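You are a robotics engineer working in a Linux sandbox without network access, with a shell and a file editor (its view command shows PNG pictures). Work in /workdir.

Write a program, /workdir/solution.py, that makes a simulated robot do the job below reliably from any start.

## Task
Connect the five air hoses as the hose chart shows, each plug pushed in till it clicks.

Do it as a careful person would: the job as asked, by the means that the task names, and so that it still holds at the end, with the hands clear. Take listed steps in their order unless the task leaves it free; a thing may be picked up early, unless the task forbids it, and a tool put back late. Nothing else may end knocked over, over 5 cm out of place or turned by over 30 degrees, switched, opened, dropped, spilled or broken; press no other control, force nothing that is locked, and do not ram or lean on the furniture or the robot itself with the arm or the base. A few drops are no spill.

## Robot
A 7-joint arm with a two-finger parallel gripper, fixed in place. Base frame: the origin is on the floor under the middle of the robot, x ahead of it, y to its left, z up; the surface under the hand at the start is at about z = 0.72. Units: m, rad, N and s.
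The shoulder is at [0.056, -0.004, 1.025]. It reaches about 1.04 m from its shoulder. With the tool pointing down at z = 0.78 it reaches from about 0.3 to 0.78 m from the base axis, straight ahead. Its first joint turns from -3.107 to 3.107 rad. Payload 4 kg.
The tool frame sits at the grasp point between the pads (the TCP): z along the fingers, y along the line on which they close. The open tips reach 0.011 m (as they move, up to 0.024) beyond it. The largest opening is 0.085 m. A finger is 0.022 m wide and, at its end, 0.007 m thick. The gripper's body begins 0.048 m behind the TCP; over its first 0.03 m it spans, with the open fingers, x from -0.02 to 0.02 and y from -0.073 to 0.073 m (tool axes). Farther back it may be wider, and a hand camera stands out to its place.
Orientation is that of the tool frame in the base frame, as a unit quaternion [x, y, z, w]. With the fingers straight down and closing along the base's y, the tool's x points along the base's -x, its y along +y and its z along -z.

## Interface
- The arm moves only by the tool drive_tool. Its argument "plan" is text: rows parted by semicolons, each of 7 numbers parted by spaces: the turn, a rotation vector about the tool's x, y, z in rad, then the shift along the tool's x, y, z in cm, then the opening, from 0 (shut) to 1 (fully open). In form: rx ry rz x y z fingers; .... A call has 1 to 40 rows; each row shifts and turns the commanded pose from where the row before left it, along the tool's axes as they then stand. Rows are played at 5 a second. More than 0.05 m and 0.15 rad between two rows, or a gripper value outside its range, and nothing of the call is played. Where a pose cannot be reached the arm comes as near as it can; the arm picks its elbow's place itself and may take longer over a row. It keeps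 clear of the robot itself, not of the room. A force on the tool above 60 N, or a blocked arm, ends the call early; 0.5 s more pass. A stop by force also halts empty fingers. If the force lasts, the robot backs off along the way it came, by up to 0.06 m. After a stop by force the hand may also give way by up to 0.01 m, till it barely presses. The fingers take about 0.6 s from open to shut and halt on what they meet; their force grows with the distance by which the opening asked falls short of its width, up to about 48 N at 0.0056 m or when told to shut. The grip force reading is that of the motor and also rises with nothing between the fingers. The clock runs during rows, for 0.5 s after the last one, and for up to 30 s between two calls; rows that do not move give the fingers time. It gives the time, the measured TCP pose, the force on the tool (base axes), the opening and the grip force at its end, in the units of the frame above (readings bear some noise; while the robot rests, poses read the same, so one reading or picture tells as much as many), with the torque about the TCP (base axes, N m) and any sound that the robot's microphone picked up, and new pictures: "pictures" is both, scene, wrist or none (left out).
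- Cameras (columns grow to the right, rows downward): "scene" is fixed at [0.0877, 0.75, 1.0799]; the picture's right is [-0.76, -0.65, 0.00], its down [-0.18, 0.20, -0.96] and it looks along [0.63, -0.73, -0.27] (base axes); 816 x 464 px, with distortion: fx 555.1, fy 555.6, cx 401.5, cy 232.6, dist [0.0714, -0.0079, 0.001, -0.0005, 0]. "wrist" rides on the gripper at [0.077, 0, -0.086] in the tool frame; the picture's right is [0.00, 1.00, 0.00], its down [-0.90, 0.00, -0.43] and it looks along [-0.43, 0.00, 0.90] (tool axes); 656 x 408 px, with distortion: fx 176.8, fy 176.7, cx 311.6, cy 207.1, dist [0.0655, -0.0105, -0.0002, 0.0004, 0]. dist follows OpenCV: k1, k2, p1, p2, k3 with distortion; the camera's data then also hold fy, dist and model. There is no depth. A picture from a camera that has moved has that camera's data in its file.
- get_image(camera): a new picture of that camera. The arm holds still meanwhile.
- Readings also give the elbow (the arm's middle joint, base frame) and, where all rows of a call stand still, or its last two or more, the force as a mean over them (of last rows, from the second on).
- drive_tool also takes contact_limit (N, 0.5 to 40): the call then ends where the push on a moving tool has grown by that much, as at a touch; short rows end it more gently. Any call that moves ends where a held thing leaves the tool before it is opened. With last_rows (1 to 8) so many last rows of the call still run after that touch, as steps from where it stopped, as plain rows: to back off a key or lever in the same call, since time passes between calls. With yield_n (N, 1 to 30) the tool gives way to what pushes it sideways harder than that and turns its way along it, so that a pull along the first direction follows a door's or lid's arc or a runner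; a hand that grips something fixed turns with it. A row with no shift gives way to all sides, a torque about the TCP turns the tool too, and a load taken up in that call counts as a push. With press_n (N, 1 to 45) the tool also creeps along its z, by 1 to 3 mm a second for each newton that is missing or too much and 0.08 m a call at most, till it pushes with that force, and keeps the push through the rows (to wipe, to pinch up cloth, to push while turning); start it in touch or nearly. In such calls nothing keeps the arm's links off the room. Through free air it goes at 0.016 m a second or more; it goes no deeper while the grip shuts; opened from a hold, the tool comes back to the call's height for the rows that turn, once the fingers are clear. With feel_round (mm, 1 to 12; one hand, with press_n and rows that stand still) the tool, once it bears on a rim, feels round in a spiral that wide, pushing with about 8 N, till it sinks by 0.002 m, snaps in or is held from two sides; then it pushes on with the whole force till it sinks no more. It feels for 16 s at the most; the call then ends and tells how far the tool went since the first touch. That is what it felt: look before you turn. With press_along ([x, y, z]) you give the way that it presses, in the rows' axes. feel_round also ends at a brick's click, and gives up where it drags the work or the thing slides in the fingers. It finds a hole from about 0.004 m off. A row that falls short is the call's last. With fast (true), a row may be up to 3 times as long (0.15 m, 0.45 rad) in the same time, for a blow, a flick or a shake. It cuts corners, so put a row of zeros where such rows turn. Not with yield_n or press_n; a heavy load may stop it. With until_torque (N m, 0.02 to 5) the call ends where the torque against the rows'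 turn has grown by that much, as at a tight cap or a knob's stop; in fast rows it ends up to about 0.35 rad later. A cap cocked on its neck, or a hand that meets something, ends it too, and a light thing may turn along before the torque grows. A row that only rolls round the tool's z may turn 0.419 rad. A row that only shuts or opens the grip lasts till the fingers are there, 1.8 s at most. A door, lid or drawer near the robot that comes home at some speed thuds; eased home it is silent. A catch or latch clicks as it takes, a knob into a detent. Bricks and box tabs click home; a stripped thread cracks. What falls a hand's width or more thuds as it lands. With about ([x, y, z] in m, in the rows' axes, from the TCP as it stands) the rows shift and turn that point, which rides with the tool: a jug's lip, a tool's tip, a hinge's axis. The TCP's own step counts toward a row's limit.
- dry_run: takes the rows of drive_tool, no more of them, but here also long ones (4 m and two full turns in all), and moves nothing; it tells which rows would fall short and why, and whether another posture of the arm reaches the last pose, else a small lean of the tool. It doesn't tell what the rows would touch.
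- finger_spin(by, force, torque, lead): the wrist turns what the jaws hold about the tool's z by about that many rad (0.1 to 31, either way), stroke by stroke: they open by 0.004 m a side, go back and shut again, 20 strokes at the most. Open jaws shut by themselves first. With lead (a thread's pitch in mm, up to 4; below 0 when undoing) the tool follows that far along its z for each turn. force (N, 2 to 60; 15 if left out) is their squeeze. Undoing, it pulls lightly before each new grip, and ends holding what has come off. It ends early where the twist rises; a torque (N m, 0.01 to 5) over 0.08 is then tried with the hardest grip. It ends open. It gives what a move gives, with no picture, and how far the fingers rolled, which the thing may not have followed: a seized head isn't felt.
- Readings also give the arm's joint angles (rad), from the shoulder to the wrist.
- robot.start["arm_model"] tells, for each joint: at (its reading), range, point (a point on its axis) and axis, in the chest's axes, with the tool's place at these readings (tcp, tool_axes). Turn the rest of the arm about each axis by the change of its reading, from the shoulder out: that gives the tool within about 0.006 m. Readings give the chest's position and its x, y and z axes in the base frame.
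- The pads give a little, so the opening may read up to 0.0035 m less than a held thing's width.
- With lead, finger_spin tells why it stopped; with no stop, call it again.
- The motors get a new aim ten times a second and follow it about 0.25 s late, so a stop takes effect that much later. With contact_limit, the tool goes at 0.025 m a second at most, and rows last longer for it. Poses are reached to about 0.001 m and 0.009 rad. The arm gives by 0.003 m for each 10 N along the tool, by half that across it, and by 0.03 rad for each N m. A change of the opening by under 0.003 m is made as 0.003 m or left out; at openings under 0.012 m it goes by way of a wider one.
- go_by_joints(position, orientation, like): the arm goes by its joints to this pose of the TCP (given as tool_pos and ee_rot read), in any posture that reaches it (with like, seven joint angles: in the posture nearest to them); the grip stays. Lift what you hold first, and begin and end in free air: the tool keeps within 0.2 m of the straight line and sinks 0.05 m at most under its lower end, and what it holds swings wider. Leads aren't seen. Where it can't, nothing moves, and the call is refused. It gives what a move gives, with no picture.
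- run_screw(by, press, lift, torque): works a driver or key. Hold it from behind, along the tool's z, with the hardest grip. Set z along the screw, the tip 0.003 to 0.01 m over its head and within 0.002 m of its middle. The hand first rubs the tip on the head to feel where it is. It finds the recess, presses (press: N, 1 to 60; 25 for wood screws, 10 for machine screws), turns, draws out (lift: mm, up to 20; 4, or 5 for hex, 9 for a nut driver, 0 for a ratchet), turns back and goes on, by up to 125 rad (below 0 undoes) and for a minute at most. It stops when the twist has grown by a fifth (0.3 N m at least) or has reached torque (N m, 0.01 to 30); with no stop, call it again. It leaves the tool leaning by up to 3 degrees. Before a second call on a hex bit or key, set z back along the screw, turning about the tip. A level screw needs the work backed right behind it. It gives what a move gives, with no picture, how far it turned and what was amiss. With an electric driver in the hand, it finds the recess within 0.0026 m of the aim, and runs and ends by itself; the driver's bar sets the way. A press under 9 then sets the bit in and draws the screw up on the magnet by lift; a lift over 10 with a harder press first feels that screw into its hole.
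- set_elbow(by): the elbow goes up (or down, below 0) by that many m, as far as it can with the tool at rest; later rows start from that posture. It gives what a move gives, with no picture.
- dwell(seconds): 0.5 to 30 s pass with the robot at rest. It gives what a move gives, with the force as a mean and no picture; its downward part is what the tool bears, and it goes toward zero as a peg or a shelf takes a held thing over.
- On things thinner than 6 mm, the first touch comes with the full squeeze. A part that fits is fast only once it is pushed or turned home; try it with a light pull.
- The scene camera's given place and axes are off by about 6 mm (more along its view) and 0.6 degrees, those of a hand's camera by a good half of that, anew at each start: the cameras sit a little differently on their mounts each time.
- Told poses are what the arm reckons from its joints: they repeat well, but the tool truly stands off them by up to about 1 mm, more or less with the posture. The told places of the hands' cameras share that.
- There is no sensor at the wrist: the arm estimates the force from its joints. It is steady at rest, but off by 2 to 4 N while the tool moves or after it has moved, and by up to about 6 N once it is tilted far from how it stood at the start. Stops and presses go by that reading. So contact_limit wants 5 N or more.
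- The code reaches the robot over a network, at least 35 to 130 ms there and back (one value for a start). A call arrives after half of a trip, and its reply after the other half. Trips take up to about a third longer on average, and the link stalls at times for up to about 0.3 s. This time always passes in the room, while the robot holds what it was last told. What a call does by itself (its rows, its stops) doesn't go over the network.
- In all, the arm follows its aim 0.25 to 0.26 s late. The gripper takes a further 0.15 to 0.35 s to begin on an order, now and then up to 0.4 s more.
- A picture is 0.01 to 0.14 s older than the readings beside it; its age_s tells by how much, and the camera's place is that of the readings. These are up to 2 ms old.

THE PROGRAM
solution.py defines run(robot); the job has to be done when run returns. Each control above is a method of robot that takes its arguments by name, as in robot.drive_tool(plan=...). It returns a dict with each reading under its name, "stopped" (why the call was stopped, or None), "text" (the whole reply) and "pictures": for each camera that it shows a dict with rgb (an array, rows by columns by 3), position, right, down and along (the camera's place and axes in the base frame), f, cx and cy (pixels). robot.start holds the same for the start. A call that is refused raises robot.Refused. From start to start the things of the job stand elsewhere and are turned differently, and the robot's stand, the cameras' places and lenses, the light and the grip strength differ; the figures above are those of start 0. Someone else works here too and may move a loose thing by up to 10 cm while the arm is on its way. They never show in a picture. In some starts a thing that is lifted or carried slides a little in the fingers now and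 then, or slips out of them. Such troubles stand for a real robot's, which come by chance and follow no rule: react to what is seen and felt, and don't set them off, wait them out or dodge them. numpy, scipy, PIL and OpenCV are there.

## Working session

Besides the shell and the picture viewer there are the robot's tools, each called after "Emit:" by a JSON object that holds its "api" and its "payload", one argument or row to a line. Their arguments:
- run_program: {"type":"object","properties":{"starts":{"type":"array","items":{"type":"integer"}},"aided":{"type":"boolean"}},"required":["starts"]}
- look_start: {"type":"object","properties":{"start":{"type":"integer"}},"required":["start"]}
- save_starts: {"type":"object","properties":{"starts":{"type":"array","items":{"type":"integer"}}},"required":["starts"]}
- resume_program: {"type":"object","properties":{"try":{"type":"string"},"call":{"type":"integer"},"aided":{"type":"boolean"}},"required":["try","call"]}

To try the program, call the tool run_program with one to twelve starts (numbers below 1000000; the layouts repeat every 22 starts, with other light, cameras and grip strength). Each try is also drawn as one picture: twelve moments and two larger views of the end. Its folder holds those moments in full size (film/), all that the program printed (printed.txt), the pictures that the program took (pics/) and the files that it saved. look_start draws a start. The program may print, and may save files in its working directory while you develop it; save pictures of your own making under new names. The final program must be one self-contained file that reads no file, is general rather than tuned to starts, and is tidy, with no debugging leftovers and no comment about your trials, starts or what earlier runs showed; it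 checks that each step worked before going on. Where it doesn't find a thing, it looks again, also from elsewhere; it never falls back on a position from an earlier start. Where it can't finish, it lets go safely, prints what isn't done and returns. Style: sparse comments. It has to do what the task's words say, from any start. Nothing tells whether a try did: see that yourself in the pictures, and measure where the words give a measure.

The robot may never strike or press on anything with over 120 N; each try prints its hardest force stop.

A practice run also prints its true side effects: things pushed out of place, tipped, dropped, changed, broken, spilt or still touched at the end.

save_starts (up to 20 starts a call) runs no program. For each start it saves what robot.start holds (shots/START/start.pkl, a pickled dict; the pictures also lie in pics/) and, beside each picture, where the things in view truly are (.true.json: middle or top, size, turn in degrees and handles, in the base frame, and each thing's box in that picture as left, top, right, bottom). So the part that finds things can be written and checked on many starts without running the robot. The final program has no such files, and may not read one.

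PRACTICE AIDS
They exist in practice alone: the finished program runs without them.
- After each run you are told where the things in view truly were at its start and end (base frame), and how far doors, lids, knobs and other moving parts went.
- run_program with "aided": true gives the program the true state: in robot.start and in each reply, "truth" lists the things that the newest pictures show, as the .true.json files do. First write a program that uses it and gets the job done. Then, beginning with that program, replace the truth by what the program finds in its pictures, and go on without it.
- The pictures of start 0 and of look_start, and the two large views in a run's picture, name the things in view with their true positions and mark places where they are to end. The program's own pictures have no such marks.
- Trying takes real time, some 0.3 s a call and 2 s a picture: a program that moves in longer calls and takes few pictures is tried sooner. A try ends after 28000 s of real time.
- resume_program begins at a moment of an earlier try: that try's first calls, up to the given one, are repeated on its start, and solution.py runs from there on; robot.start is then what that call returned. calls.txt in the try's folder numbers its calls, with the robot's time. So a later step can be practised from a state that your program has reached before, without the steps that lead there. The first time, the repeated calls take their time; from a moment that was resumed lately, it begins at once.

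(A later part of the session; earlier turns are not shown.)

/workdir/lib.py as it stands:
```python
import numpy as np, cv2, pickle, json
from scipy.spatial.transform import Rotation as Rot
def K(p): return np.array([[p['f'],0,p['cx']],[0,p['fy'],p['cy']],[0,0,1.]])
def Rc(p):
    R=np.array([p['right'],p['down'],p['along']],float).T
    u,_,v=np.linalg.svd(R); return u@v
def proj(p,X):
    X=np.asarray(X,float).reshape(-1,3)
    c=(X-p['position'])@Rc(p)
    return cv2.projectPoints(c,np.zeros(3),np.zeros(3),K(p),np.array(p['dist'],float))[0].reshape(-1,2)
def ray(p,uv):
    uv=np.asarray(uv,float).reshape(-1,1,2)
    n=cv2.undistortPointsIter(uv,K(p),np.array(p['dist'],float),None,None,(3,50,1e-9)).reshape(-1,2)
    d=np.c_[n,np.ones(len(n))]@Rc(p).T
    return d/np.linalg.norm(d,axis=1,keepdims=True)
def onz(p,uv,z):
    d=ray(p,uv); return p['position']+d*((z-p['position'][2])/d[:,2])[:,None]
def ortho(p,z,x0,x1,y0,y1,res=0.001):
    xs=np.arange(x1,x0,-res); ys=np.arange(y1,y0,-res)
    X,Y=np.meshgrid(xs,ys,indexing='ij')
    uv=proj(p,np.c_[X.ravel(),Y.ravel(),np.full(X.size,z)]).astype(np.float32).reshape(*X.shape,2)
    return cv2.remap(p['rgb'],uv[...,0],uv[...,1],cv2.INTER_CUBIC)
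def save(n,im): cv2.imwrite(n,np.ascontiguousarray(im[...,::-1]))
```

Emit:
{"api": "run_program", "payload": {
  "starts": [2]
}}

```text
start 2: the program ran to its end; ended at 42 s after 31 calls; force stops 0; side effects: none; picture: runs/003_start2/film.png
truly, at the start (base frame, m): black air hose middle [0.58, 0.456, 0.724]; black hose plug middle [0.441, 0.457, 0.727], turned -90.0 degrees; black hose plug middle [0.718, 0.456, 0.727], turned 90.0 degrees; yellow air hose middle [0.587, 0.319, 0.725]; yellow hose plug middle [0.442, 0.288, 0.727], turned -79.0 degrees; red air hose middle [0.683, 0.358, 0.724]; red hose plug middle [0.54, 0.396, 0.727], turned -108.0 degrees; red hose plug middle [0.83, 0.333, 0.727], turned 83.0 degrees; green air hose middle [0.695, -0.269, 0.724]; green hose plug middle [0.561, -0.302, 0.727], turned -76.0 degrees; green hose plug middle [0.829, -0.235, 0.727], turned 104.0 degrees; blue air hose middle [0.577, -0.242, 0.724]; blue hose plug middle [0.438, -0.239, 0.727], turned -91.0 degrees; blue hose plug middle [0.715, -0.243, 0.727], turned 89.0 degrees; hose chart middle [0.802, 0.074, 0.853], turned -84.0 degrees
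truly, at the end (base frame, m): black air hose middle [0.58, 0.456, 0.724]; black hose plug middle [0.441, 0.457, 0.727], turned -90.0 degrees; black hose plug middle [0.718, 0.456, 0.727], turned 90.0 degrees; yellow air hose middle [0.587, 0.319, 0.725]; yellow hose plug middle [0.442, 0.288, 0.727], turned -79.0 degrees; yellow hose plug middle [0.732, 0.351, 0.733], turned 103.0 degrees; red air hose middle [0.683, 0.358, 0.724]; red hose plug middle [0.54, 0.396, 0.727], turned -108.0 degrees; red hose plug middle [0.83, 0.333, 0.727], turned 83.0 degrees; green air hose middle [0.695, -0.269, 0.724]; green hose plug middle [0.561, -0.302, 0.727], turned -76.0 degrees; green hose plug middle [0.829, -0.235, 0.727], turned 104.0 degrees; blue air hose middle [0.577, -0.242, 0.724]; blue hose plug middle [0.438, -0.239, 0.727], turned -91.0 degrees; blue hose plug middle [0.715, -0.243, 0.727], turned 89.0 degrees; hose chart middle [0.802, 0.074, 0.853], turned -84.0 degrees
truly, parts that move: card tray right inner wall turns from 90 (shut) to 0 (open) degrees: 0 at the start, 0 to 0 on the way, 0 at the end; card tray right wall top turns from 90 (shut) to 0 (open) degrees: 0 at the start, 0 to 0 on the way, 0 at the end; card tray right front ear turns from 90 (shut) to 0 (open) degrees: 0 at the start, 0 to 0 on the way, 0 at the end
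002, 1.0, -0.001, 0.001]
contact_force: [1.6, 0.1, -0.2]
ft_torque: [0.12, 0.42, -0.06]
gripper_width: 0.0852
grasp_force: 0.1
joint angles: [0.012, 0.623, -0.677, 1.646, 0.443, 1.03, 2.314]
elbow: [0.3031, -0.0039, 1.369]
joints allow a turn about the tool's z of: [6.283, -1.396]
chest position: [0.0001, 0.0001, 1.0248]
chest axes: [[1.0, -0.0001, 0.0], [0.0001, 1.0, 0.0], [0.0, 0.0, 1.0]]
go [0.48 0.2  0.9 ] err [ 0.  -0.5 -0.8] [-0.     0.    -0.002] [0.012, 0.623, -0.677, 1.651, 0.442, 1.026, 2.311] [1.2, -1.1, 0.8] None 34.1
go [0.48 0.2  0.9 ] err [-0.1  0.3  0.3] [-0.     0.    -0.002] [0.014, 0.621, -0.679, 1.649, 0.442, 1.03, 2.311] [0.8, -1.0, -0.1] None 35.1
0.5 0.0432 0.1
go [0.48 0.2  0.9 ] err [-0.1  0.3  0.2] [-0.     0.    -0.002] [0.014, 0.621, -0.679, 1.649, 0.442, 1.03, 2.311] [0.9, -0.9, -0.2] None 36.1
go [0.48 0.2  0.9 ] err [ 0.1 -0.4  0.4] [0.    0.    0.008] [0.012, 0.62, -0.677, 1.649, 0.44, 1.028, 2.306] [0.0, -1.0, -0.2] None 37.0
0.3 0.0252 0.1
go [0.48 0.2  0.9 ] err [-0.1 -0.4 -1.1] [-0.     0.    -0.002] [0.01, 0.621, -0.679, 1.651, 0.443, 1.026, 2.311] [0.1, -1.0, 0.2] None 38.5
go [0.48 0.2  0.9 ] err [-0.5  0.6  0.4] [-0.    -0.002 -0.002] [0.014, 0.621, -0.679, 1.649, 0.442, 1.03, 2.311] [-0.3, -1.5, -0.6] None 39.4
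0.18 0.0152 0.1
go [0.48 0.2  0.9 ] err [ 0.8 -0.1  0.3] [-0.    -0.002 -0.002] [0.012, 0.623, -0.679, 1.646, 0.442, 1.031, 2.313] [0.8, -0.5, -0.1] None 40.9
go [0.48 0.2  0.9 ] err [-0.2 -0.2  0.4] [-0.004  0.004  0.008] [0.009, 0.623, -0.681, 1.646, 0.435, 1.033, 2.311] [0.4, -0.3, 1.5] None 41.9
0.0 0.0 42.7
{'stopped': None, 'text': 'would fall short: row 1, 2 (row 1: joint 4 at its end (1 is at the shoulder); short by 0.136 m and 0.0 rad; no clear posture reaches the last pose from here)', 'would fall short': 'row 1, 2 (row 1: joint 4 at its end (1 is at the shoulder); short by 0.136 m and 0.0 rad; no clear posture reaches the last pose from here)', 'pictures': {}}
{'stopped': None, 'text': 'every row is in reach', 'every row is in reach': '', 'pictures': {}}
{'stopped': None, 'text': 'would fall short: row 1 (row 1: joint 6, 7 at its end (1 is at the shoulder); short by 0.002 m and 1.518 rad; another posture of the arm reaches the last pose)', 'would fall short': 'row 1 (row 1: joint 6, 7 at its end (1 is at the shoulder); short by 0.002 m and 1.518 rad; another posture of the arm reaches the last pose)', 'pictures': {}}
{'stopped': None, 'text': 'taken', 'taken': '', 'pictures': dict_keys(['scene'])}
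```

```bash
cd /workdir; ls runs/003_start2 runs/003_start2/pics | head -70 | tr '\n' ' '; head -22 runs/003_start2/printed.txt; head -c 1500 runs/003_start2/calls.txt; python3 -c "
from lib import *
L=pickle.load(open('runs/003_start2/log.pkl','rb'))
ims=[l['pictures']['wrist']['rgb'] for l in L if l['pictures']]
print(len(ims))
def mont(ids,n,s=1):
    a=[cv2.resize(ims[i],None,fx=s,fy=s,interpolation=cv2.INTER_CUBIC) for i in ids]
    return np.vstack([np.hstack(a[k:k+n]) for k in range(0,len(a),n)])
save('v/a.png',mont([0,2,5,9,12,15],2))
"
```

```text
runs/003_start2: calls.txt film film.png log.pkl pics printed.txt solution.py  runs/003_start2/pics: 000_scene.json 000_scene.png 000_wrist.json 000_wrist.png 001_wrist.json 001_wrist.png 002_wrist.json 002_wrist.png 003_wrist.json 003_wrist.png 004_wrist.json 004_wrist.png 006_wrist.json 006_wrist.png 007_wrist.json 007_wrist.png 008_wrist.json 008_wrist.png 010_wrist.json 010_wrist.png 011_wrist.json 011_wrist.png 012_wrist.json 012_wrist.png 013_wrist.json 013_wrist.png 015_wrist.json 015_wrist.png 016_wrist.json 016_wrist.png 017_wrist.json 017_wrist.png 019_wrist.json 019_wrist.png 020_wrist.json 020_wrist.png 021_wrist.json 021_wrist.png 022_wrist.json 022_wrist.png 024_wrist.json 024_wrist.png 026_wrist.json 026_wrist.png 029_wrist.json 029_wrist.png 031_wrist.json 031_wrist.png 033_wrist.json 033_wrist.png 038_scene.json 038_scene.png go [0.5  0.05 1.  ] err [-0.3 -0.7 -0.2] [-0.002  0.     0.   ] [-0.476, 0.513, -0.915, 1.545, 0.415, 1.29, 2.649] [0.3, 0.2, -1.0] None 1.6
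go [0.55 0.2  0.88] err [ 0.1  1.1 -0.3] [ 0.002  0.    -0.   ] [-0.023, 0.808, -0.761, 1.429, 0.581, 1.138, 2.313] [-0.6, -1.7, 1.7] None 3.3
go [0.55 0.05 0.88] err [ 0.2 -1.1  0.1] [-0.002  0.     0.   ] [-0.368, 0.747, -0.794, 1.574, 0.583, 1.072, 2.562] [0.8, -1.3, 0.6] None 4.9
go [ 0.55 -0.1   0.88] err [-0.5  0.   0. ] [-0.002  0.     0.   ] [-0.67, 0.766, -0.81, 1.546, 0.599, 1.091, 2.857] [0.8, 0.7, 1.6] None 6.4
go [ 0.56 -0.12  0.8 ] err [ 0.7 -0.2  0.4] [ 0.0006 -0.0011  0.0019] [-0.159, 0.668, 0.271, 2.201, 0.874, -0.459, 2.534] [0.3, 1.5, 0.3] None 9.2
go [0.56 0.   0.8 ] err [-0.1  0.2 -0.8] [ 0.0045  0.0033 -0.0056] [0.272, 0.665, 0.372, 2.272, 0.503, -0.419, 2.573] [0.8, -0.3, 0.4] None 10.8
go [0.56 0.1  0.8 ] err [-0.9  0.   0.1] [ 0.0031 -0.003   0.0032] [0.625, 0.689, 0.45, 2.234, 0.262, -0.321, 2.513] [1.7, -0.7, 0.1] None 12.1
go [0.56 0.18 0.8 ] err [-0.3 -0.1  0.5] [-0.005  -0.003  -0.0026] [0.859, 0.726, 0.504, 2.133, 0.14, -0.188, 2.443] [1.0, -1.3, 0.1] None 13.5
go [0.55 0.18 0.77] err [ 0.1  0.  -0.2] [-0.002  0.008 -0.002] [0.288, 0.833, -0.099, 1.562, 0.099, 0.757, 2.716] [0.4, -0.1, 1.8] None 15.2
go [0.55 0.05 0.77] err [-0.2  0.   0.6] [ 0.    -0.008  0.004] [-0.065, 0.796, -0.26, 1.688, 0.293, 0.688, 2.791] [0.7, 0.2, 0.8] None 16.9
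go [ 0.55 -0.1   0.77] err [0.  0.  0.3] [0.004 0.    0.002] [-0.541, 0.88, -0.565, 1.642, 0.614, 0.805, 2.84] [0.4, 0.2, 0.2] None 19.2
go [ 0.62 -0.1   0.85] err [-0.3  0.2 -0.7] [-0.     0.004 -0.004] [-0.494, 0.89, -0.632, 1.3, 0.534, 1.124, 2.955] [0.2, -1.0, 0.5] None 21.3
go [0.62 0.05 0.85] err [ 0.2 -0.1  0.5] [ 0.002  0.004 -0.004] [-0.23, 0.874, -0.625, 1.325, 0.524, 1.11, 2.688] [0.7, -1.4, 1.1] None 22.9
go [0.62 0.18 0.85] err [1.2 0.4 0.5] [-0.004 -0.004  0.002] [0.021, 0.92, -0.609, 1.216, 0.52, 1.154, 2.494] [0.4, -1.0, 0.3] None 24.5
go [0.48 0.29 0.78] err [ 0.1 -0.3  0.1] [0.002 0.    0.002] [0.278, 0.874, -0.552, 1.597, 0.572, 0.838, 2.08] [2.6, -1.2, 1.0] None 26.3
go [0.49  0.29  0.745] err [-0.2  0.1  0.2] [0.002 0.002 0.002] [0.298, 0.939, -0.503, 1.576, 0.585, 0.784, 2.087] [0.7, 0.5, 1.0] None 27.3
go [0.48 0.46 0.8 ] err [ 0.  -0.1  0.6] [-0.008 -0.002  0.002] [0.595, 1.038, -0.541, 1.098, 0.511, 1.124, 2.014] [0.8, -1.0, -0.8] None 29.1
go [0.49  0.46  0.745] err [-0.3 -0.3  0.5] [0.004 0.    0.002] [0.602, 1.131, -0.515, 1.077, 0.539, 1.059, 2.016] [0.9, -0.7, 0.4] None 30.2
go [0.48 0.2  0.9 ] err [ 1.5  0.1 -0.1] [ 0.002 -0.002 -0.004] [0.012, 0.623, -0.677, 1.646, 0.443, 1.03, 2.314] [1.6, 0.1, -0.2] None 32.7
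time: 32.7
tool_pos: [0.4815, 0.2001, 0.8999]
ee_rot: [-0.002, 1.0, -0.001, 0.001]
1 1.6 s drive_tool
2 3.3 s drive_tool
3 4.9 s drive_tool
4 6.4 s drive_tool
5 9.2 s drive_tool
6 10.8 s drive_tool
7 12.1 s drive_tool
8 13.5 s drive_tool
9 15.2 s drive_tool
10 16.9 s drive_tool
11 19.2 s drive_tool
12 21.3 s drive_tool
13 22.9 s drive_tool
14 24.5 s drive_tool
15 26.3 s drive_tool
16 27.3 s drive_tool
17 29.1 s drive_tool
18 30.2 s drive_tool
19 32.7 s drive_tool
20 34.1 s drive_tool
21 35.1 s drive_tool
22 36.1 s drive_tool
23 37.0 s drive_tool
24 38.5 s drive_tool
25 39.4 s drive_tool
26 40.9 s drive_tool
27 41.9 s drive_tool
28 41.9 s dry_run
29 42.0 s dry_run
30 42.0 s dry_run
31 42.1 s get_image
23
```

View /workdir/v/a.png

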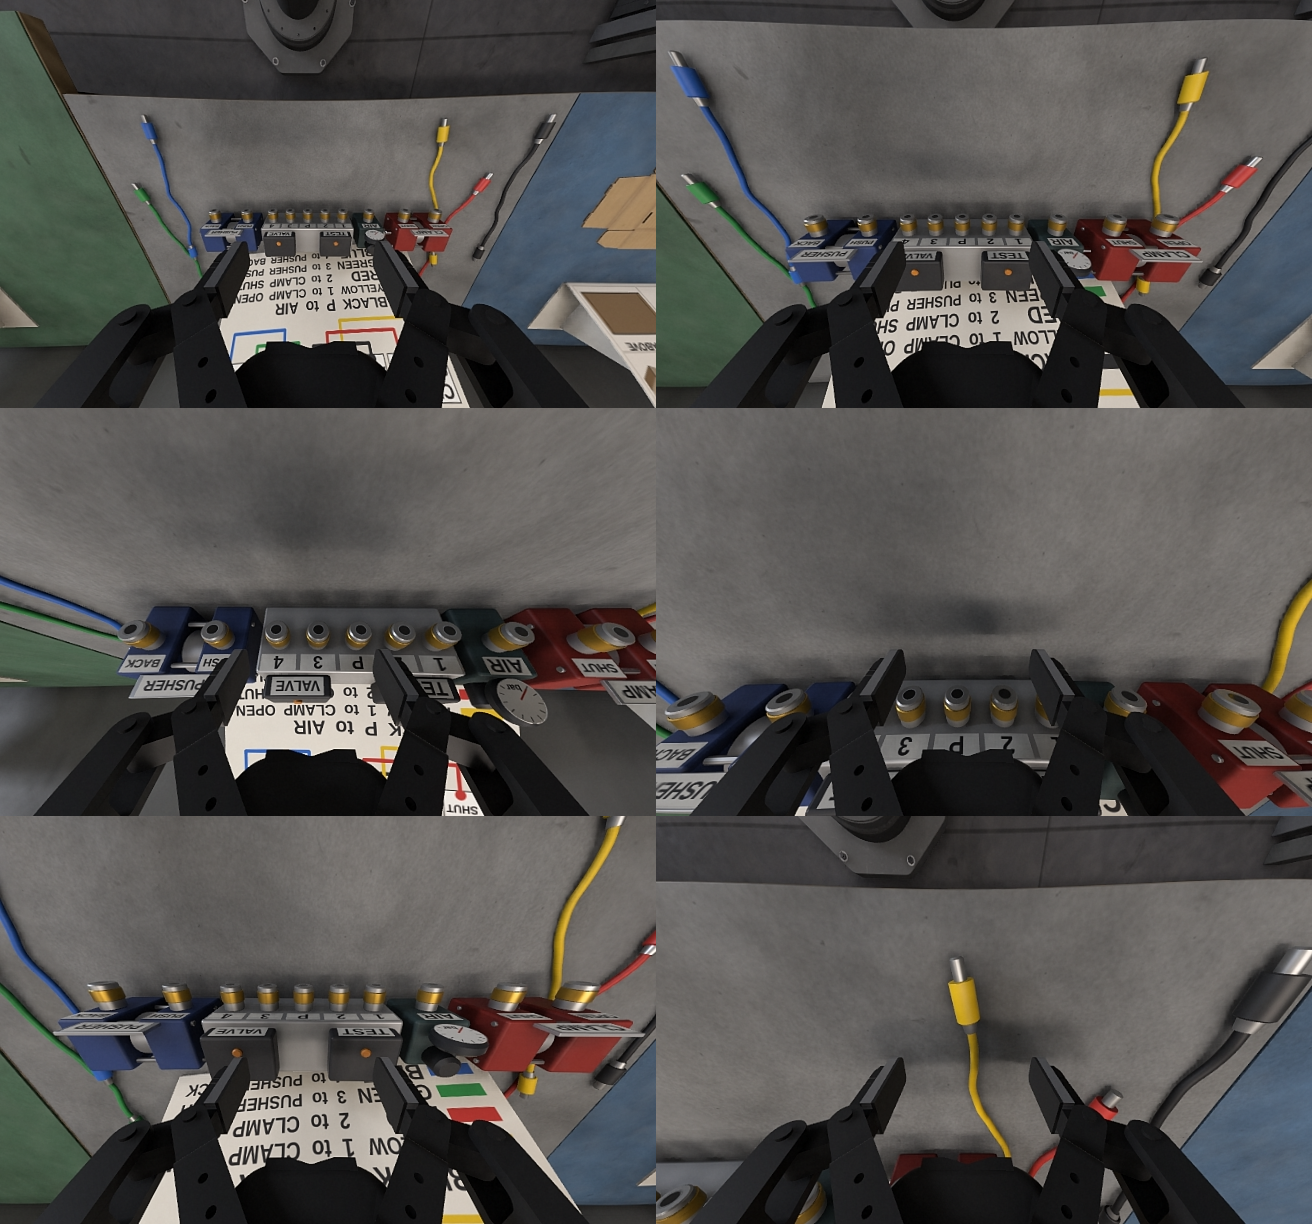

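```bash
cd /workdir; python3 -c "
from lib import *
L=pickle.load(open('runs/003_start2/log.pkl','rb'))
P=[l['pictures']['wrist'] for l in L if l['pictures']]
ims=[p['rgb'] for p in P]
def z(i,x0,x1,y0,y1,s): return cv2.resize(ims[i][y0:y1,x0:x1],None,fx=s,fy=s,interpolation=cv2.INTER_CUBIC)
a=z(5,240,540,190,290,4)
b=z(9,210,510,260,360,4)
c=z(12,210,510,140,240,4)
d=np.hstack([z(15,270,345,130,230,4),z(17,270,345,130,230,4),z(21,237,387,210,310,4)])
save('v/a.png',np.vstack([a,b,c,d]))
"
```

```text
(no output)
```

View /workdir/v/a.png

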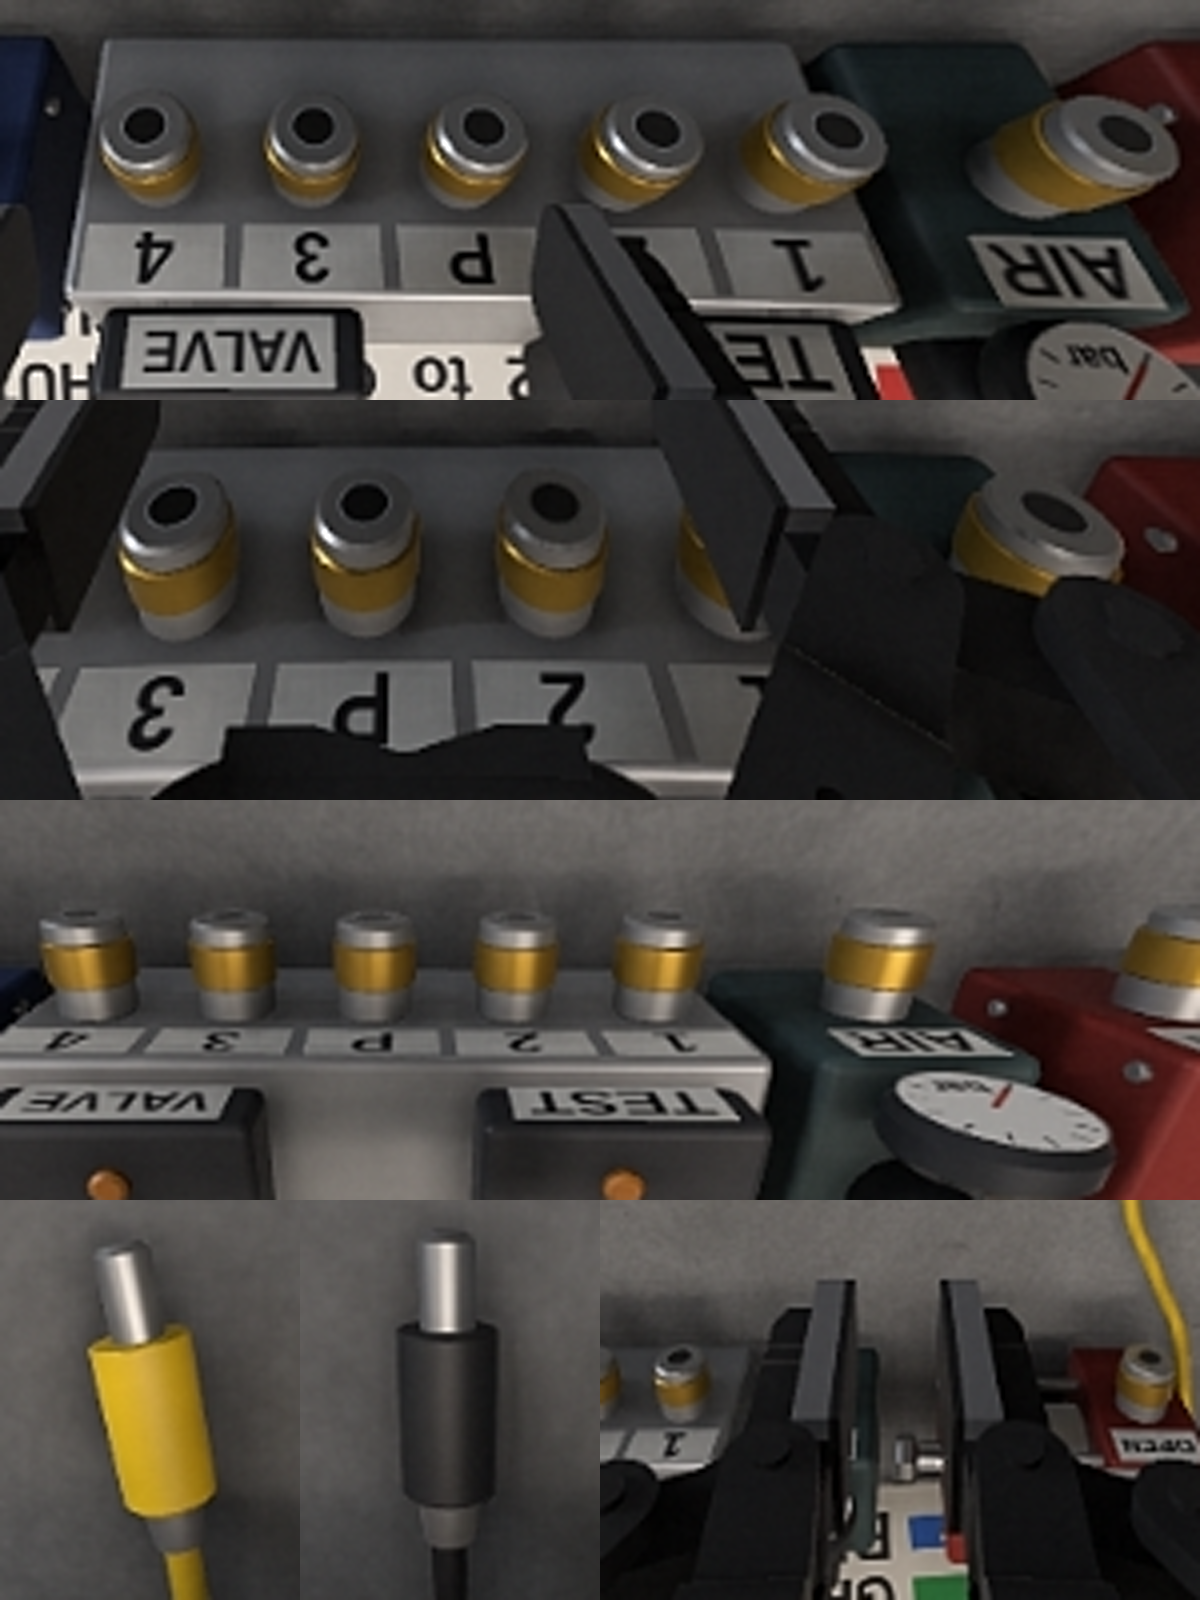

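```bash
cd /workdir; cat > ba0.py <<'EOF'
from lib import *
from scipy.optimize import least_squares
from scipy import ndimage as ni
L=[l for l in pickle.load(open('runs/003_start2/log.pkl','rb')) if l['pictures']]
P=[l['pictures']['wrist'] for l in L]
for l in L[:6]:
    p=l['pictures']['wrist'];R=Rot.from_quat(l['ee_rot'])
    print(R.inv().apply(p['position']-l['tool_pos']).round(4),(R.inv().as_matrix()@Rc(p)).round(4).ravel())
def disc(p,X,r=0.0036,half=0.009,res=0.0002):
    t=np.arange(-half,half+1e-9,res); A,B=np.meshgrid(t,t)
    uv=proj(p,X+A.reshape(-1,1)*[0,1,0]+B.reshape(-1,1)*[0,0,1]).astype(np.float32).reshape(*A.shape,2)
    g=cv2.remap(p['rgb'].astype(np.float32).mean(2),uv[...,0],uv[...,1],cv2.INTER_CUBIC)
    return g,t
def find(p,X):
    g,t=disc(p,X,half=0.016)
    g=np.log(g+8)
    k=np.hypot(*np.meshgrid(np.arange(-32,33),np.arange(-32,33)))*0.0002
    ker=((k>0.004)&(k<0.006))/((k>0.004)&(k<0.006)).sum()-(k<0.0038)/(k<0.0038).sum()
    s=cv2.matchTemplate(g.astype(np.float32),ker.astype(np.float32),cv2.TM_CCOEFF_NORMED)
    _,m,_,(a,b)=cv2.minMaxLoc(s)
    return X+[0,t[a+32],t[b+32]],m
# first guess by hand
def tri(obs):
    A=np.zeros((3,3));b=np.zeros(3)
    for p,uv in obs:
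        d=ray(p,uv)[0];M=np.eye(3)-np.outer(d,d);A+=M;b+=M@p['position']
    return np.linalg.solve(A,b)
X0=tri([(P[5],[240+484/4,190+127/4]),(P[9],[210+367/4,260+102/4]),(P[12],[210+375/4,140+117/4])]);print(X0)
ys=[0.225,0.17,0.11,0.06,0.03,0,-0.03,-0.06,-0.11,-0.165]
for j,px in enumerate([(1165-656,221),(1117-656,219),(1057-656,218)]): print(ray(P[2],px), )
for px in [(1165-656,219),(1117-656,219),(1057-656,218),(1016-656,218),(866-656,218),(812-656,218)]:
    d=ray(P[2],px)[0]; X=P[2]['position']+d*(X0[0]-P[2]['position'][0])/d[0]; print((X-X0).round(3))
pickle.dump(X0,open('v/X0.pkl','wb'))
EOF
python3 ba0.py
```

```text
[ 0.0771  0.0002 -0.0863] [-1.500e-03 -9.023e-01 -4.311e-01  1.000e+00 -1.500e-03 -4.000e-04
 -2.000e-04 -4.311e-01  9.023e-01]
[ 0.0771 -0.0003 -0.0865] [-0.0012 -0.9025 -0.4307  1.     -0.0019  0.0013 -0.002  -0.4307  0.9025]
[ 0.0774 -0.     -0.0861] [-1.800e-03 -9.020e-01 -4.317e-01  1.000e+00 -1.800e-03 -4.000e-04
 -4.000e-04 -4.317e-01  9.020e-01]
[ 0.0774 -0.0003 -0.0861] [-0.0023 -0.9022 -0.4313  1.     -0.0025 -0.     -0.0011 -0.4313  0.9022]
[ 0.0771  0.0001 -0.0862] [-2.500e-03 -9.018e-01 -4.321e-01  1.000e+00 -2.400e-03 -9.000e-04
 -2.000e-04 -4.321e-01  9.018e-01]
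[ 0.0773 -0.0002 -0.0864] [-2.000e-03 -9.023e-01 -4.312e-01  1.000e+00 -2.400e-03  4.000e-04
 -1.400e-03 -4.312e-01  9.023e-01]
[0.58476726 0.04212668 0.76092905]
[[ 0.3444544   0.72473044 -0.59675536]]
[[ 0.38110397  0.63080338 -0.67590448]]
[[ 0.43571033  0.44587253 -0.78189142]]
[0.    0.247 0.006]
[0.    0.192 0.007]
[0.    0.121 0.004]
[0.    0.069 0.004]
[ 0.    -0.123  0.003]
[ 0.    -0.189  0.002]
```

```bash
cd /workdir; cat >> ba0.py <<'EOF'
ys=np.array([0.243,0.189,0.119,0.068,0.034,0,-0.034,-0.068,-0.121,-0.186])
X=X0+ys[:,None]*[0,1,0]
def adj(p,c):
    q=dict(p);R=Rc(p);q['position']=p['position']+R@c[:3];R=R@Rot.from_rotvec(c[3:6]).as_matrix()
    q['right'],q['down'],q['along']=R.T;return q
c=np.zeros(6)
for it in range(3):
    obs=[]
    for i,p in enumerate(P[:20]):
        q=adj(p,c)
        for j in range(10):
            v=X[j]-q['position'];d=np.linalg.norm(v)
            if v[0]/d<0.4 or d>0.26: continue
            uv=proj(q,X[j])[0]
            if not(10<uv[0]<645 and 10<uv[1]<330): continue
            Y,m=find(q,X[j])
            if m>0.75: obs.append((i,j,proj(q,Y)[0],m))
    def res(x):
        c=x[:6];Y=x[6:].reshape(10,3);Q=[adj(p,c) for p in P]
        return np.concatenate([proj(Q[i],Y[j])[0]-uv for i,j,uv,m in obs]+[c[:3]/0.003*0.3,c[3:]/0.006*0.3])
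    r=least_squares(res,np.r_[c,X.ravel()],loss='soft_l1',f_scale=0.3,x_scale=0.001)
    c=r.x[:6];X=r.x[6:].reshape(10,3)
    print(len(obs),np.median(abs(r.fun)),c.round(4))
print(X.round(4));print(np.diff(X[:,1]).round(4),(X[:,1]-X[5,1]).round(4))
print(np.bincount([o[1] for o in obs]))
for i in sorted(set(o[0] for o in obs)):
    e=np.array([r.fun[2*k:2*k+2] for k,o in enumerate(obs) if o[0]==i]);print(i,len(e),e.mean(0).round(2),e.std(0).round(2))
pickle.dump((X,c),open('v/X0.pkl','wb'))
EOF
python3 ba0.py | tail -32
```

```text
[0.    0.192 0.007]
[0.    0.121 0.004]
[0.    0.069 0.004]
[ 0.    -0.123  0.003]
[ 0.    -0.189  0.002]
48 0.0986383567700102 [-0.0011 -0.0022 -0.0005 -0.0022 -0.0001 -0.0009]
49 0.07972045374050288 [-0.0012 -0.0019 -0.0006 -0.0016  0.     -0.0008]
49 0.10907279172340767 [-0.0011 -0.0022 -0.0006 -0.0018  0.     -0.001 ]
[[-1.991246e+02 -1.891263e+02 -2.515693e+02]
 [ 5.823000e-01  2.381000e-01  7.601000e-01]
 [ 5.824000e-01  1.663000e-01  7.600000e-01]
 [ 5.823000e-01  1.121000e-01  7.600000e-01]
 [ 5.825000e-01  7.630000e-02  7.600000e-01]
 [ 5.825000e-01  4.030000e-02  7.600000e-01]
 [ 5.823000e-01  4.100000e-03  7.601000e-01]
 [ 5.825000e-01 -3.180000e-02  7.600000e-01]
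 [ 5.827000e-01 -8.470000e-02  7.600000e-01]
 [ 5.823000e-01 -1.486000e-01  7.603000e-01]]
[ 1.893644e+02 -7.180000e-02 -5.410000e-02 -3.580000e-02 -3.600000e-02
 -3.620000e-02 -3.590000e-02 -5.290000e-02 -6.390000e-02] [-1.891666e+02  1.977000e-01  1.259000e-01  7.180000e-02  3.600000e-02
  0.000000e+00 -3.620000e-02 -7.210000e-02 -1.250000e-01 -1.890000e-01]
[0 4 6 6 7 8 7 4 4 3]
1 3 [-0.05 -0.13] [0.05 0.02]
2 5 [-0.04  0.06] [0.12 0.04]
3 4 [0.09 0.08] [0.06 0.08]
4 6 [ 0.16 -0.19] [0.11 0.02]
5 7 [-0.06  0.16] [0.08 0.08]
6 6 [0.13 0.02] [0.11 0.09]
7 6 [0.3 0. ] [0.19 0.09]
8 3 [-0.53  0.1 ] [0.23 0.1 ]
9 5 [-0.21 -0.02] [0.16 0.02]
10 4 [-0.15 -0.08] [0.14 0.1 ]/workdir/ba0.py:16: RuntimeWarning: invalid value encountered in log
  g=np.log(g+8)
```

```bash
cd /workdir; cat > exp_head.py <<'EOF'
import numpy as np, pickle
from scipy.spatial.transform import Rotation as Rot
LOG=[]
def tool(yaw,pitch=0.0):
    return Rot.from_euler('z',yaw)*Rot.from_euler('y',np.pi-pitch)
class A:
    def __init__(s,robot):
        s.r=robot; s.last=robot.start; s.g=1.0
    def pose(s): return np.array(s.last['tool_pos']),Rot.from_quat(s.last['ee_rot'])
    def go(s,p,R,g=None,pictures=None,step=0.04,still=1,**kw):
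        if g is not None: s.g=g
        p0,R0=s.pose(); p=np.array(p,float)
        rv=(R0.inv()*R).as_rotvec()
        n=int(max(1,np.ceil(np.linalg.norm(p-p0)/step),np.ceil(np.linalg.norm(rv)/0.14)))
        rows=[]
        for k in range(n):
            Rk=R0*Rot.from_rotvec(rv*k/n)
            d=Rk.inv().apply((p-p0)/n)*100
            rows.append(' '.join('%.5f'%v for v in [*(rv/n),*d,s.g]))
        rows+=['0 0 0 0 0 0 %.3f'%s.g]*still
        if pictures: kw['pictures']=pictures
        s.last=s.r.drive_tool(plan=';'.join(rows),**kw)
        p1,R1=s.pose()
        known={'time','tool_pos','ee_rot','contact_force','ft_torque','gripper_width','grasp_force','joint angles','elbow','chest position','chest axes','pictures','text','stopped','truth','joints allow a turn about the tool\'s z of'}
        print(len(LOG),'go',p.round(4),'err',((p1-p)*1000).round(1),np.round((R.inv()*R1).as_rotvec(),3),np.round(s.last['joint angles'],2),s.last['contact_force'],s.last['gripper_width'],s.last['stopped'],s.last['time'],{k:v for k,v in s.last.items() if k not in known})
        LOG.append(dict(s.last))
        return s.last
EOF
cp exp_head.py solution.py; cat >> solution.py <<'EOF'
def run(robot):
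    a=A(robot); D=np.radians
    a.go((0.45,0.4,0.95),tool(D(-90)),g=0.45)
    a.go((0.438,0.457,0.85),tool(D(-180)),pictures='both')
    a.go((0.438,0.457,0.765),tool(D(-180)),pictures='wrist')
    a.go((0.438,0.457,0.735),tool(D(-180)),step=0.01,contact_limit=8,pictures='wrist')
    a.go((0.438,0.457,0.735),tool(D(-180)),g=0.0,still=4,pictures='wrist')
    a.go((0.438,0.457,0.80),tool(D(-180)),step=0.02,pictures='both')
    a.go((0.438,0.457,0.90),tool(D(-180)),step=0.02,pictures='both')
    a.go((0.438,0.457,1.05),tool(D(-180)),step=0.02,pictures='both')
    a.go((0.45,0.2,1.05),tool(D(-90)),step=0.02,pictures='both')
    a.go((0.45,0.2,0.9),tool(D(-90)),step=0.02,pictures='both')
    a.go((0.45,0.1,0.8),tool(D(-90)),step=0.02,pictures='both')
    a.go((0.52,0.0403,0.767),tool(D(0)),step=0.02,pictures='both')
    a.go((0.55,0.0403,0.767),tool(D(0)),step=0.02,pictures='both')
    pickle.dump(LOG,open('log.pkl','wb'))
EOF
```

```text
(no output)
```

Emit:
{"api": "run_program", "payload": {
  "starts": [2],
  "aided": true
}}

```text
start 2: the program ran to its end; ended at 30 s after 13 calls; force stops 0; side effects: ah black hose a is still touched; picture: runs/004_start2/film.png
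truly, at the start (base frame, m): black air hose middle [0.58, 0.456, 0.724]; black hose plug middle [0.441, 0.457, 0.727], turned -90.0 degrees; black hose plug middle [0.718, 0.456, 0.727], turned 90.0 degrees; yellow air hose middle [0.587, 0.319, 0.725]; yellow hose plug middle [0.442, 0.288, 0.727], turned -79.0 degrees; red air hose middle [0.683, 0.358, 0.724]; red hose plug middle [0.54, 0.396, 0.727], turned -108.0 degrees; red hose plug middle [0.83, 0.333, 0.727], turned 83.0 degrees; green air hose middle [0.695, -0.269, 0.724]; green hose plug middle [0.561, -0.302, 0.727], turned -76.0 degrees; green hose plug middle [0.829, -0.235, 0.727], turned 104.0 degrees; blue air hose middle [0.577, -0.242, 0.724]; blue hose plug middle [0.438, -0.239, 0.727], turned -91.0 degrees; blue hose plug middle [0.715, -0.243, 0.727], turned 89.0 degrees; hose chart middle [0.802, 0.074, 0.853], turned -84.0 degrees
truly, at the end (base frame, m): black air hose middle [0.416, 0.051, 0.722]; black hose plug middle [0.548, 0.041, 0.75], turned 89.0 degrees; black hose plug middle [0.312, 0.063, 0.64], turned -97.0 degrees; yellow air hose middle [0.587, 0.319, 0.725]; yellow hose plug middle [0.442, 0.288, 0.728], turned -79.0 degrees; yellow hose plug middle [0.732, 0.351, 0.733], turned 103.0 degrees; red air hose middle [0.683, 0.358, 0.724]; red hose plug middle [0.54, 0.396, 0.727], turned -108.0 degrees; red hose plug middle [0.83, 0.333, 0.727], turned 83.0 degrees; green air hose middle [0.695, -0.269, 0.724]; green hose plug middle [0.561, -0.302, 0.727], turned -76.0 degrees; green hose plug middle [0.829, -0.235, 0.727], turned 104.0 degrees; blue air hose middle [0.577, -0.242, 0.724]; blue hose plug middle [0.438, -0.239, 0.727], turned -91.0 degrees; blue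 hose plug middle [0.715, -0.243, 0.727], turned 89.0 degrees; hose chart middle [0.802, 0.074, 0.853], turned -84.0 degrees
truly, parts that move: card tray right inner wall turns from 90 (shut) to 0 (open) degrees: 0 at the start, 0 to 0 on the way, 0 at the end; card tray right wall top turns from 90 (shut) to 0 (open) degrees: 0 at the start, 0 to 0 on the way, 0 at the end
0 go [0.45 0.4  0.95] err [-0.3  0.  -0.3] [ 0.004 -0.004  0.   ] [ 0.57  0.71 -0.44  1.2   0.29  1.29  0.57] [-0.3, -1.2, 1.8] 0.0388 None 3.2 {}
1 go [0.438 0.457 0.85 ] err [ 0.5 -0.2  0. ] [0.002 0.004 0.006] [ 0.86  0.84 -0.03  1.21  0.02  1.09 -0.9 ] [1.0, -0.3, 1.9] 0.0388 None 6.3 {}
2 go [0.438 0.457 0.765] err [0.3 0.6 0.8] [ 0.002  0.004 -0.006] [ 0.87  0.96 -0.02  1.27  0.03  0.91 -0.89] [-0.5, 0.0, 0.3] 0.0388 None 7.7 {}
3 go [0.438 0.457 0.735] err [-0.3  0.5  7.4] [-0.002 -0.004 -0.006] [ 0.86  1.   -0.02  1.27  0.02  0.88 -0.89] [0.3, 0.6, 2.0] 0.0388 stopped in row 5: the force on the tool changed by as much as was asked; the commanded pose now lies on the row's line, as far along as the tool got 9.7 {'stopped in row 5': "the force on the tool changed by as much as was asked; the commanded pose now lies on the row's line, as far along as the tool got"}
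4 go [0.438 0.457 0.735] err [ 1.8 -0.2  9. ] [0.004 0.006 0.004] [ 0.87  0.99 -0.02  1.28  0.02  0.86 -0.9 ] [-1.3, -3.4, 14.9] 0.0148 None 11.2 {'mean force': [-1.81, -3.72, 15.15]}
5 go [0.438 0.457 0.8  ] err [-1.1  0.1 -8.6] [-0.002 -0.006 -0.006] [ 0.86  0.92 -0.02  1.25  0.02  0.97 -0.89] [1.8, 0.0, -0.3] 0.0148 None 12.6 {}
6 go [0.438 0.457 0.9  ] err [-0.2  0.3  0.6] [ 0.    -0.004  0.004] [ 0.87  0.79 -0.02  1.14  0.01  1.22 -0.89] [0.4, -0.4, -1.5] 0.0148 None 14.6 {}
7 go [0.438 0.457 1.05 ] err [-0.3  0.2 -1. ] [0.004 0.004 0.004] [ 0.87  0.72 -0.02  0.8   0.01  1.62 -0.89] [0.9, -1.0, -0.5] 0.0148 None 17.0 {}
8 go [0.45 0.2  1.05] err [ 0.6 -0.1  1.2] [-0.001 -0.004  0.001] [ 0.24  0.34 -0.33  1.45  0.12  1.37  0.99] [-0.8, 1.0, 0.6] 0.0148 None 20.3 {}
9 go [0.45 0.2  0.9 ] err [-0.4 -0.3 -0.2] [ 0.004  0.001 -0.007] [ 0.25  0.49 -0.31  1.75  0.18  0.93  0.94] [0.6, -1.3, 1.3] 0.0148 None 22.9 {}
10 go [0.45 0.1  0.8 ] err [ 0.3 -0.4 -0.6] [-0.006 -0.003  0.001] [ 0.08  0.61 -0.24  1.98  0.26  0.58  1.07] [-0.9, 0.2, 1.8] 0.0148 None 25.2 {}
11 go [0.52   0.0403 0.767 ] err [0.1 0.2 0.4] [-0.002  0.     0.002] [-0.33  0.86 -0.66  1.78  0.74  0.76  2.42] [0.3, -0.8, -0.2] 0.0148 None 28.4 {}
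12 go [0.55   0.0403 0.767 ] err [-0.4  0.4  0.3] [-0.002  0.     0.002] [-0.32  0.91 -0.66  1.67  0.72  0.82  2.47] [-0.9, -0.8, 0.8] 0.0148 None 29.6 {}
```

```bash
cd /workdir; cat > show.py <<'EOF'
import sys
from lib import *
def mont(a,n):
    h=max(i.shape[0] for i in a);w=max(i.shape[1] for i in a)
    a=[np.pad(i,((0,h-i.shape[0]),(0,w-i.shape[1]),(0,0))) for i in a]
    while len(a)%n: a.append(a[0]*0)
    return np.vstack([np.hstack(a[k:k+n]) for k in range(0,len(a),n)])
if __name__=='__main__':
    L=pickle.load(open(sys.argv[1]+'/log.pkl','rb'))
    n=int(sys.argv[2]);out=[]
    for s in sys.argv[3:]:
        im=L[int(s[1:])]['pictures']['wrist' if s[0]=='w' else 'scene']['rgb'].copy()
        im=cv2.resize(im,(656,int(656*im.shape[0]/im.shape[1])),interpolation=cv2.INTER_AREA)
        cv2.putText(im,s,(5,20),0,0.7,(255,255,0),2);out.append(im)
    save('v/a.png',mont(out,n))
EOF
python3 show.py runs/004_start2 2 w3 w5 w7 s7 w10 w12; python3 -c "
import pickle
L=pickle.load(open('runs/004_start2/log.pkl','rb'))
for i in (4,5,6,7,8,9,10,11,12): print(i,L[i]['tool_pos'],[{k:v for k,v in t.items() if k not in('name','box','size')} for t in L[i]['truth'] if 'black hose p' in t['name']])
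print([t for t in L[7]['truth'] if 'black air' in t['name']])
print(set(t['name'] for l in L for t in l.get('truth',[])))
"
```

```text
4 [0.4398, 0.4568, 0.744] [{'centre': [0.442, 0.457, 0.727], 'yaw': -90.0, 'tilt': 90, 'foot_top_z': [0.72, 0.735]}, {'centre': [0.719, 0.456, 0.727], 'yaw': 90.0, 'tilt': 90, 'foot_top_z': [0.72, 0.735]}]
5 [0.4369, 0.4571, 0.7914] [{'centre': [0.439, 0.457, 0.774], 'yaw': -89.0, 'tilt': 91, 'foot_top_z': [0.767, 0.782]}, {'centre': [0.712, 0.456, 0.729], 'yaw': 90.0, 'tilt': 82, 'foot_top_z': [0.718, 0.74]}]
6 [0.4378, 0.4573, 0.9006] [{'centre': [0.44, 0.457, 0.884], 'yaw': -90.0, 'tilt': 91, 'foot_top_z': [0.876, 0.891]}, {'centre': [0.666, 0.456, 0.739], 'yaw': 90.0, 'tilt': 45, 'foot_top_z': [0.717, 0.761]}]
7 [0.4377, 0.4572, 1.049] [{'centre': [0.439, 0.457, 1.032], 'yaw': -90.0, 'tilt': 90, 'foot_top_z': [1.025, 1.04]}, {'centre': [0.589, 0.453, 0.83], 'yaw': 88.0, 'tilt': 12, 'foot_top_z': [0.805, 0.854]}]
8 [0.4506, 0.1999, 1.0512] [{'centre': [0.451, 0.202, 1.034], 'yaw': 0.0, 'tilt': 91, 'foot_top_z': [1.027, 1.042]}, {'centre': [0.455, 0.344, 0.829], 'yaw': 179.0, 'tilt': 9, 'foot_top_z': [0.804, 0.853]}]
9 [0.4496, 0.1997, 0.8998] [{'centre': [0.45, 0.202, 0.883], 'yaw': 0.0, 'tilt': 90, 'foot_top_z': [0.875, 0.89]}, {'centre': [0.456, 0.428, 0.739], 'yaw': 179.0, 'tilt': 44, 'foot_top_z': [0.717, 0.761]}]
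10 [0.4503, 0.0996, 0.7994] [{'centre': [0.451, 0.101, 0.783], 'yaw': 0.0, 'tilt': 91, 'foot_top_z': [0.775, 0.79]}, {'centre': [0.455, 0.373, 0.729], 'yaw': 179.0, 'tilt': 79, 'foot_top_z': [0.718, 0.741]}]
11 [0.5201, 0.0405, 0.7674] [{'centre': [0.519, 0.04, 0.751], 'yaw': 89.0, 'tilt': 90, 'foot_top_z': [0.743, 0.758]}, {'centre': [0.318, 0.085, 0.606], 'yaw': -102.0, 'tilt': 21, 'foot_top_z': [0.581, 0.631]}]
12 [0.5496, 0.0407, 0.7673] [{'centre': [0.548, 0.041, 0.75], 'yaw': 89.0, 'tilt': 90, 'foot_top_z': [0.743, 0.758]}, {'centre': [0.313, 0.063, 0.64], 'yaw': -97.0, 'tilt': 33, 'foot_top_z': [0.616, 0.664]}]
[{'name': 'black air hose', 'centre': [0.539, 0.455, 0.956], 'corners': [[0.584, 0.453, 0.853], [0.463, 0.457, 1.032], [0.463, 0.457, 1.032], [0.584, 0.453, 0.853]], 'top_z': 1.032}]
{'yellow hose plug', 'green air hose', 'blue air hose', 'yellow air hose', 'red air hose', 'green hose plug', 'black air hose', 'card tray right wall top', 'card tray right inner wall', 'red hose plug', 'black hose plug', 'blue hose plug', 'hose chart'}
```

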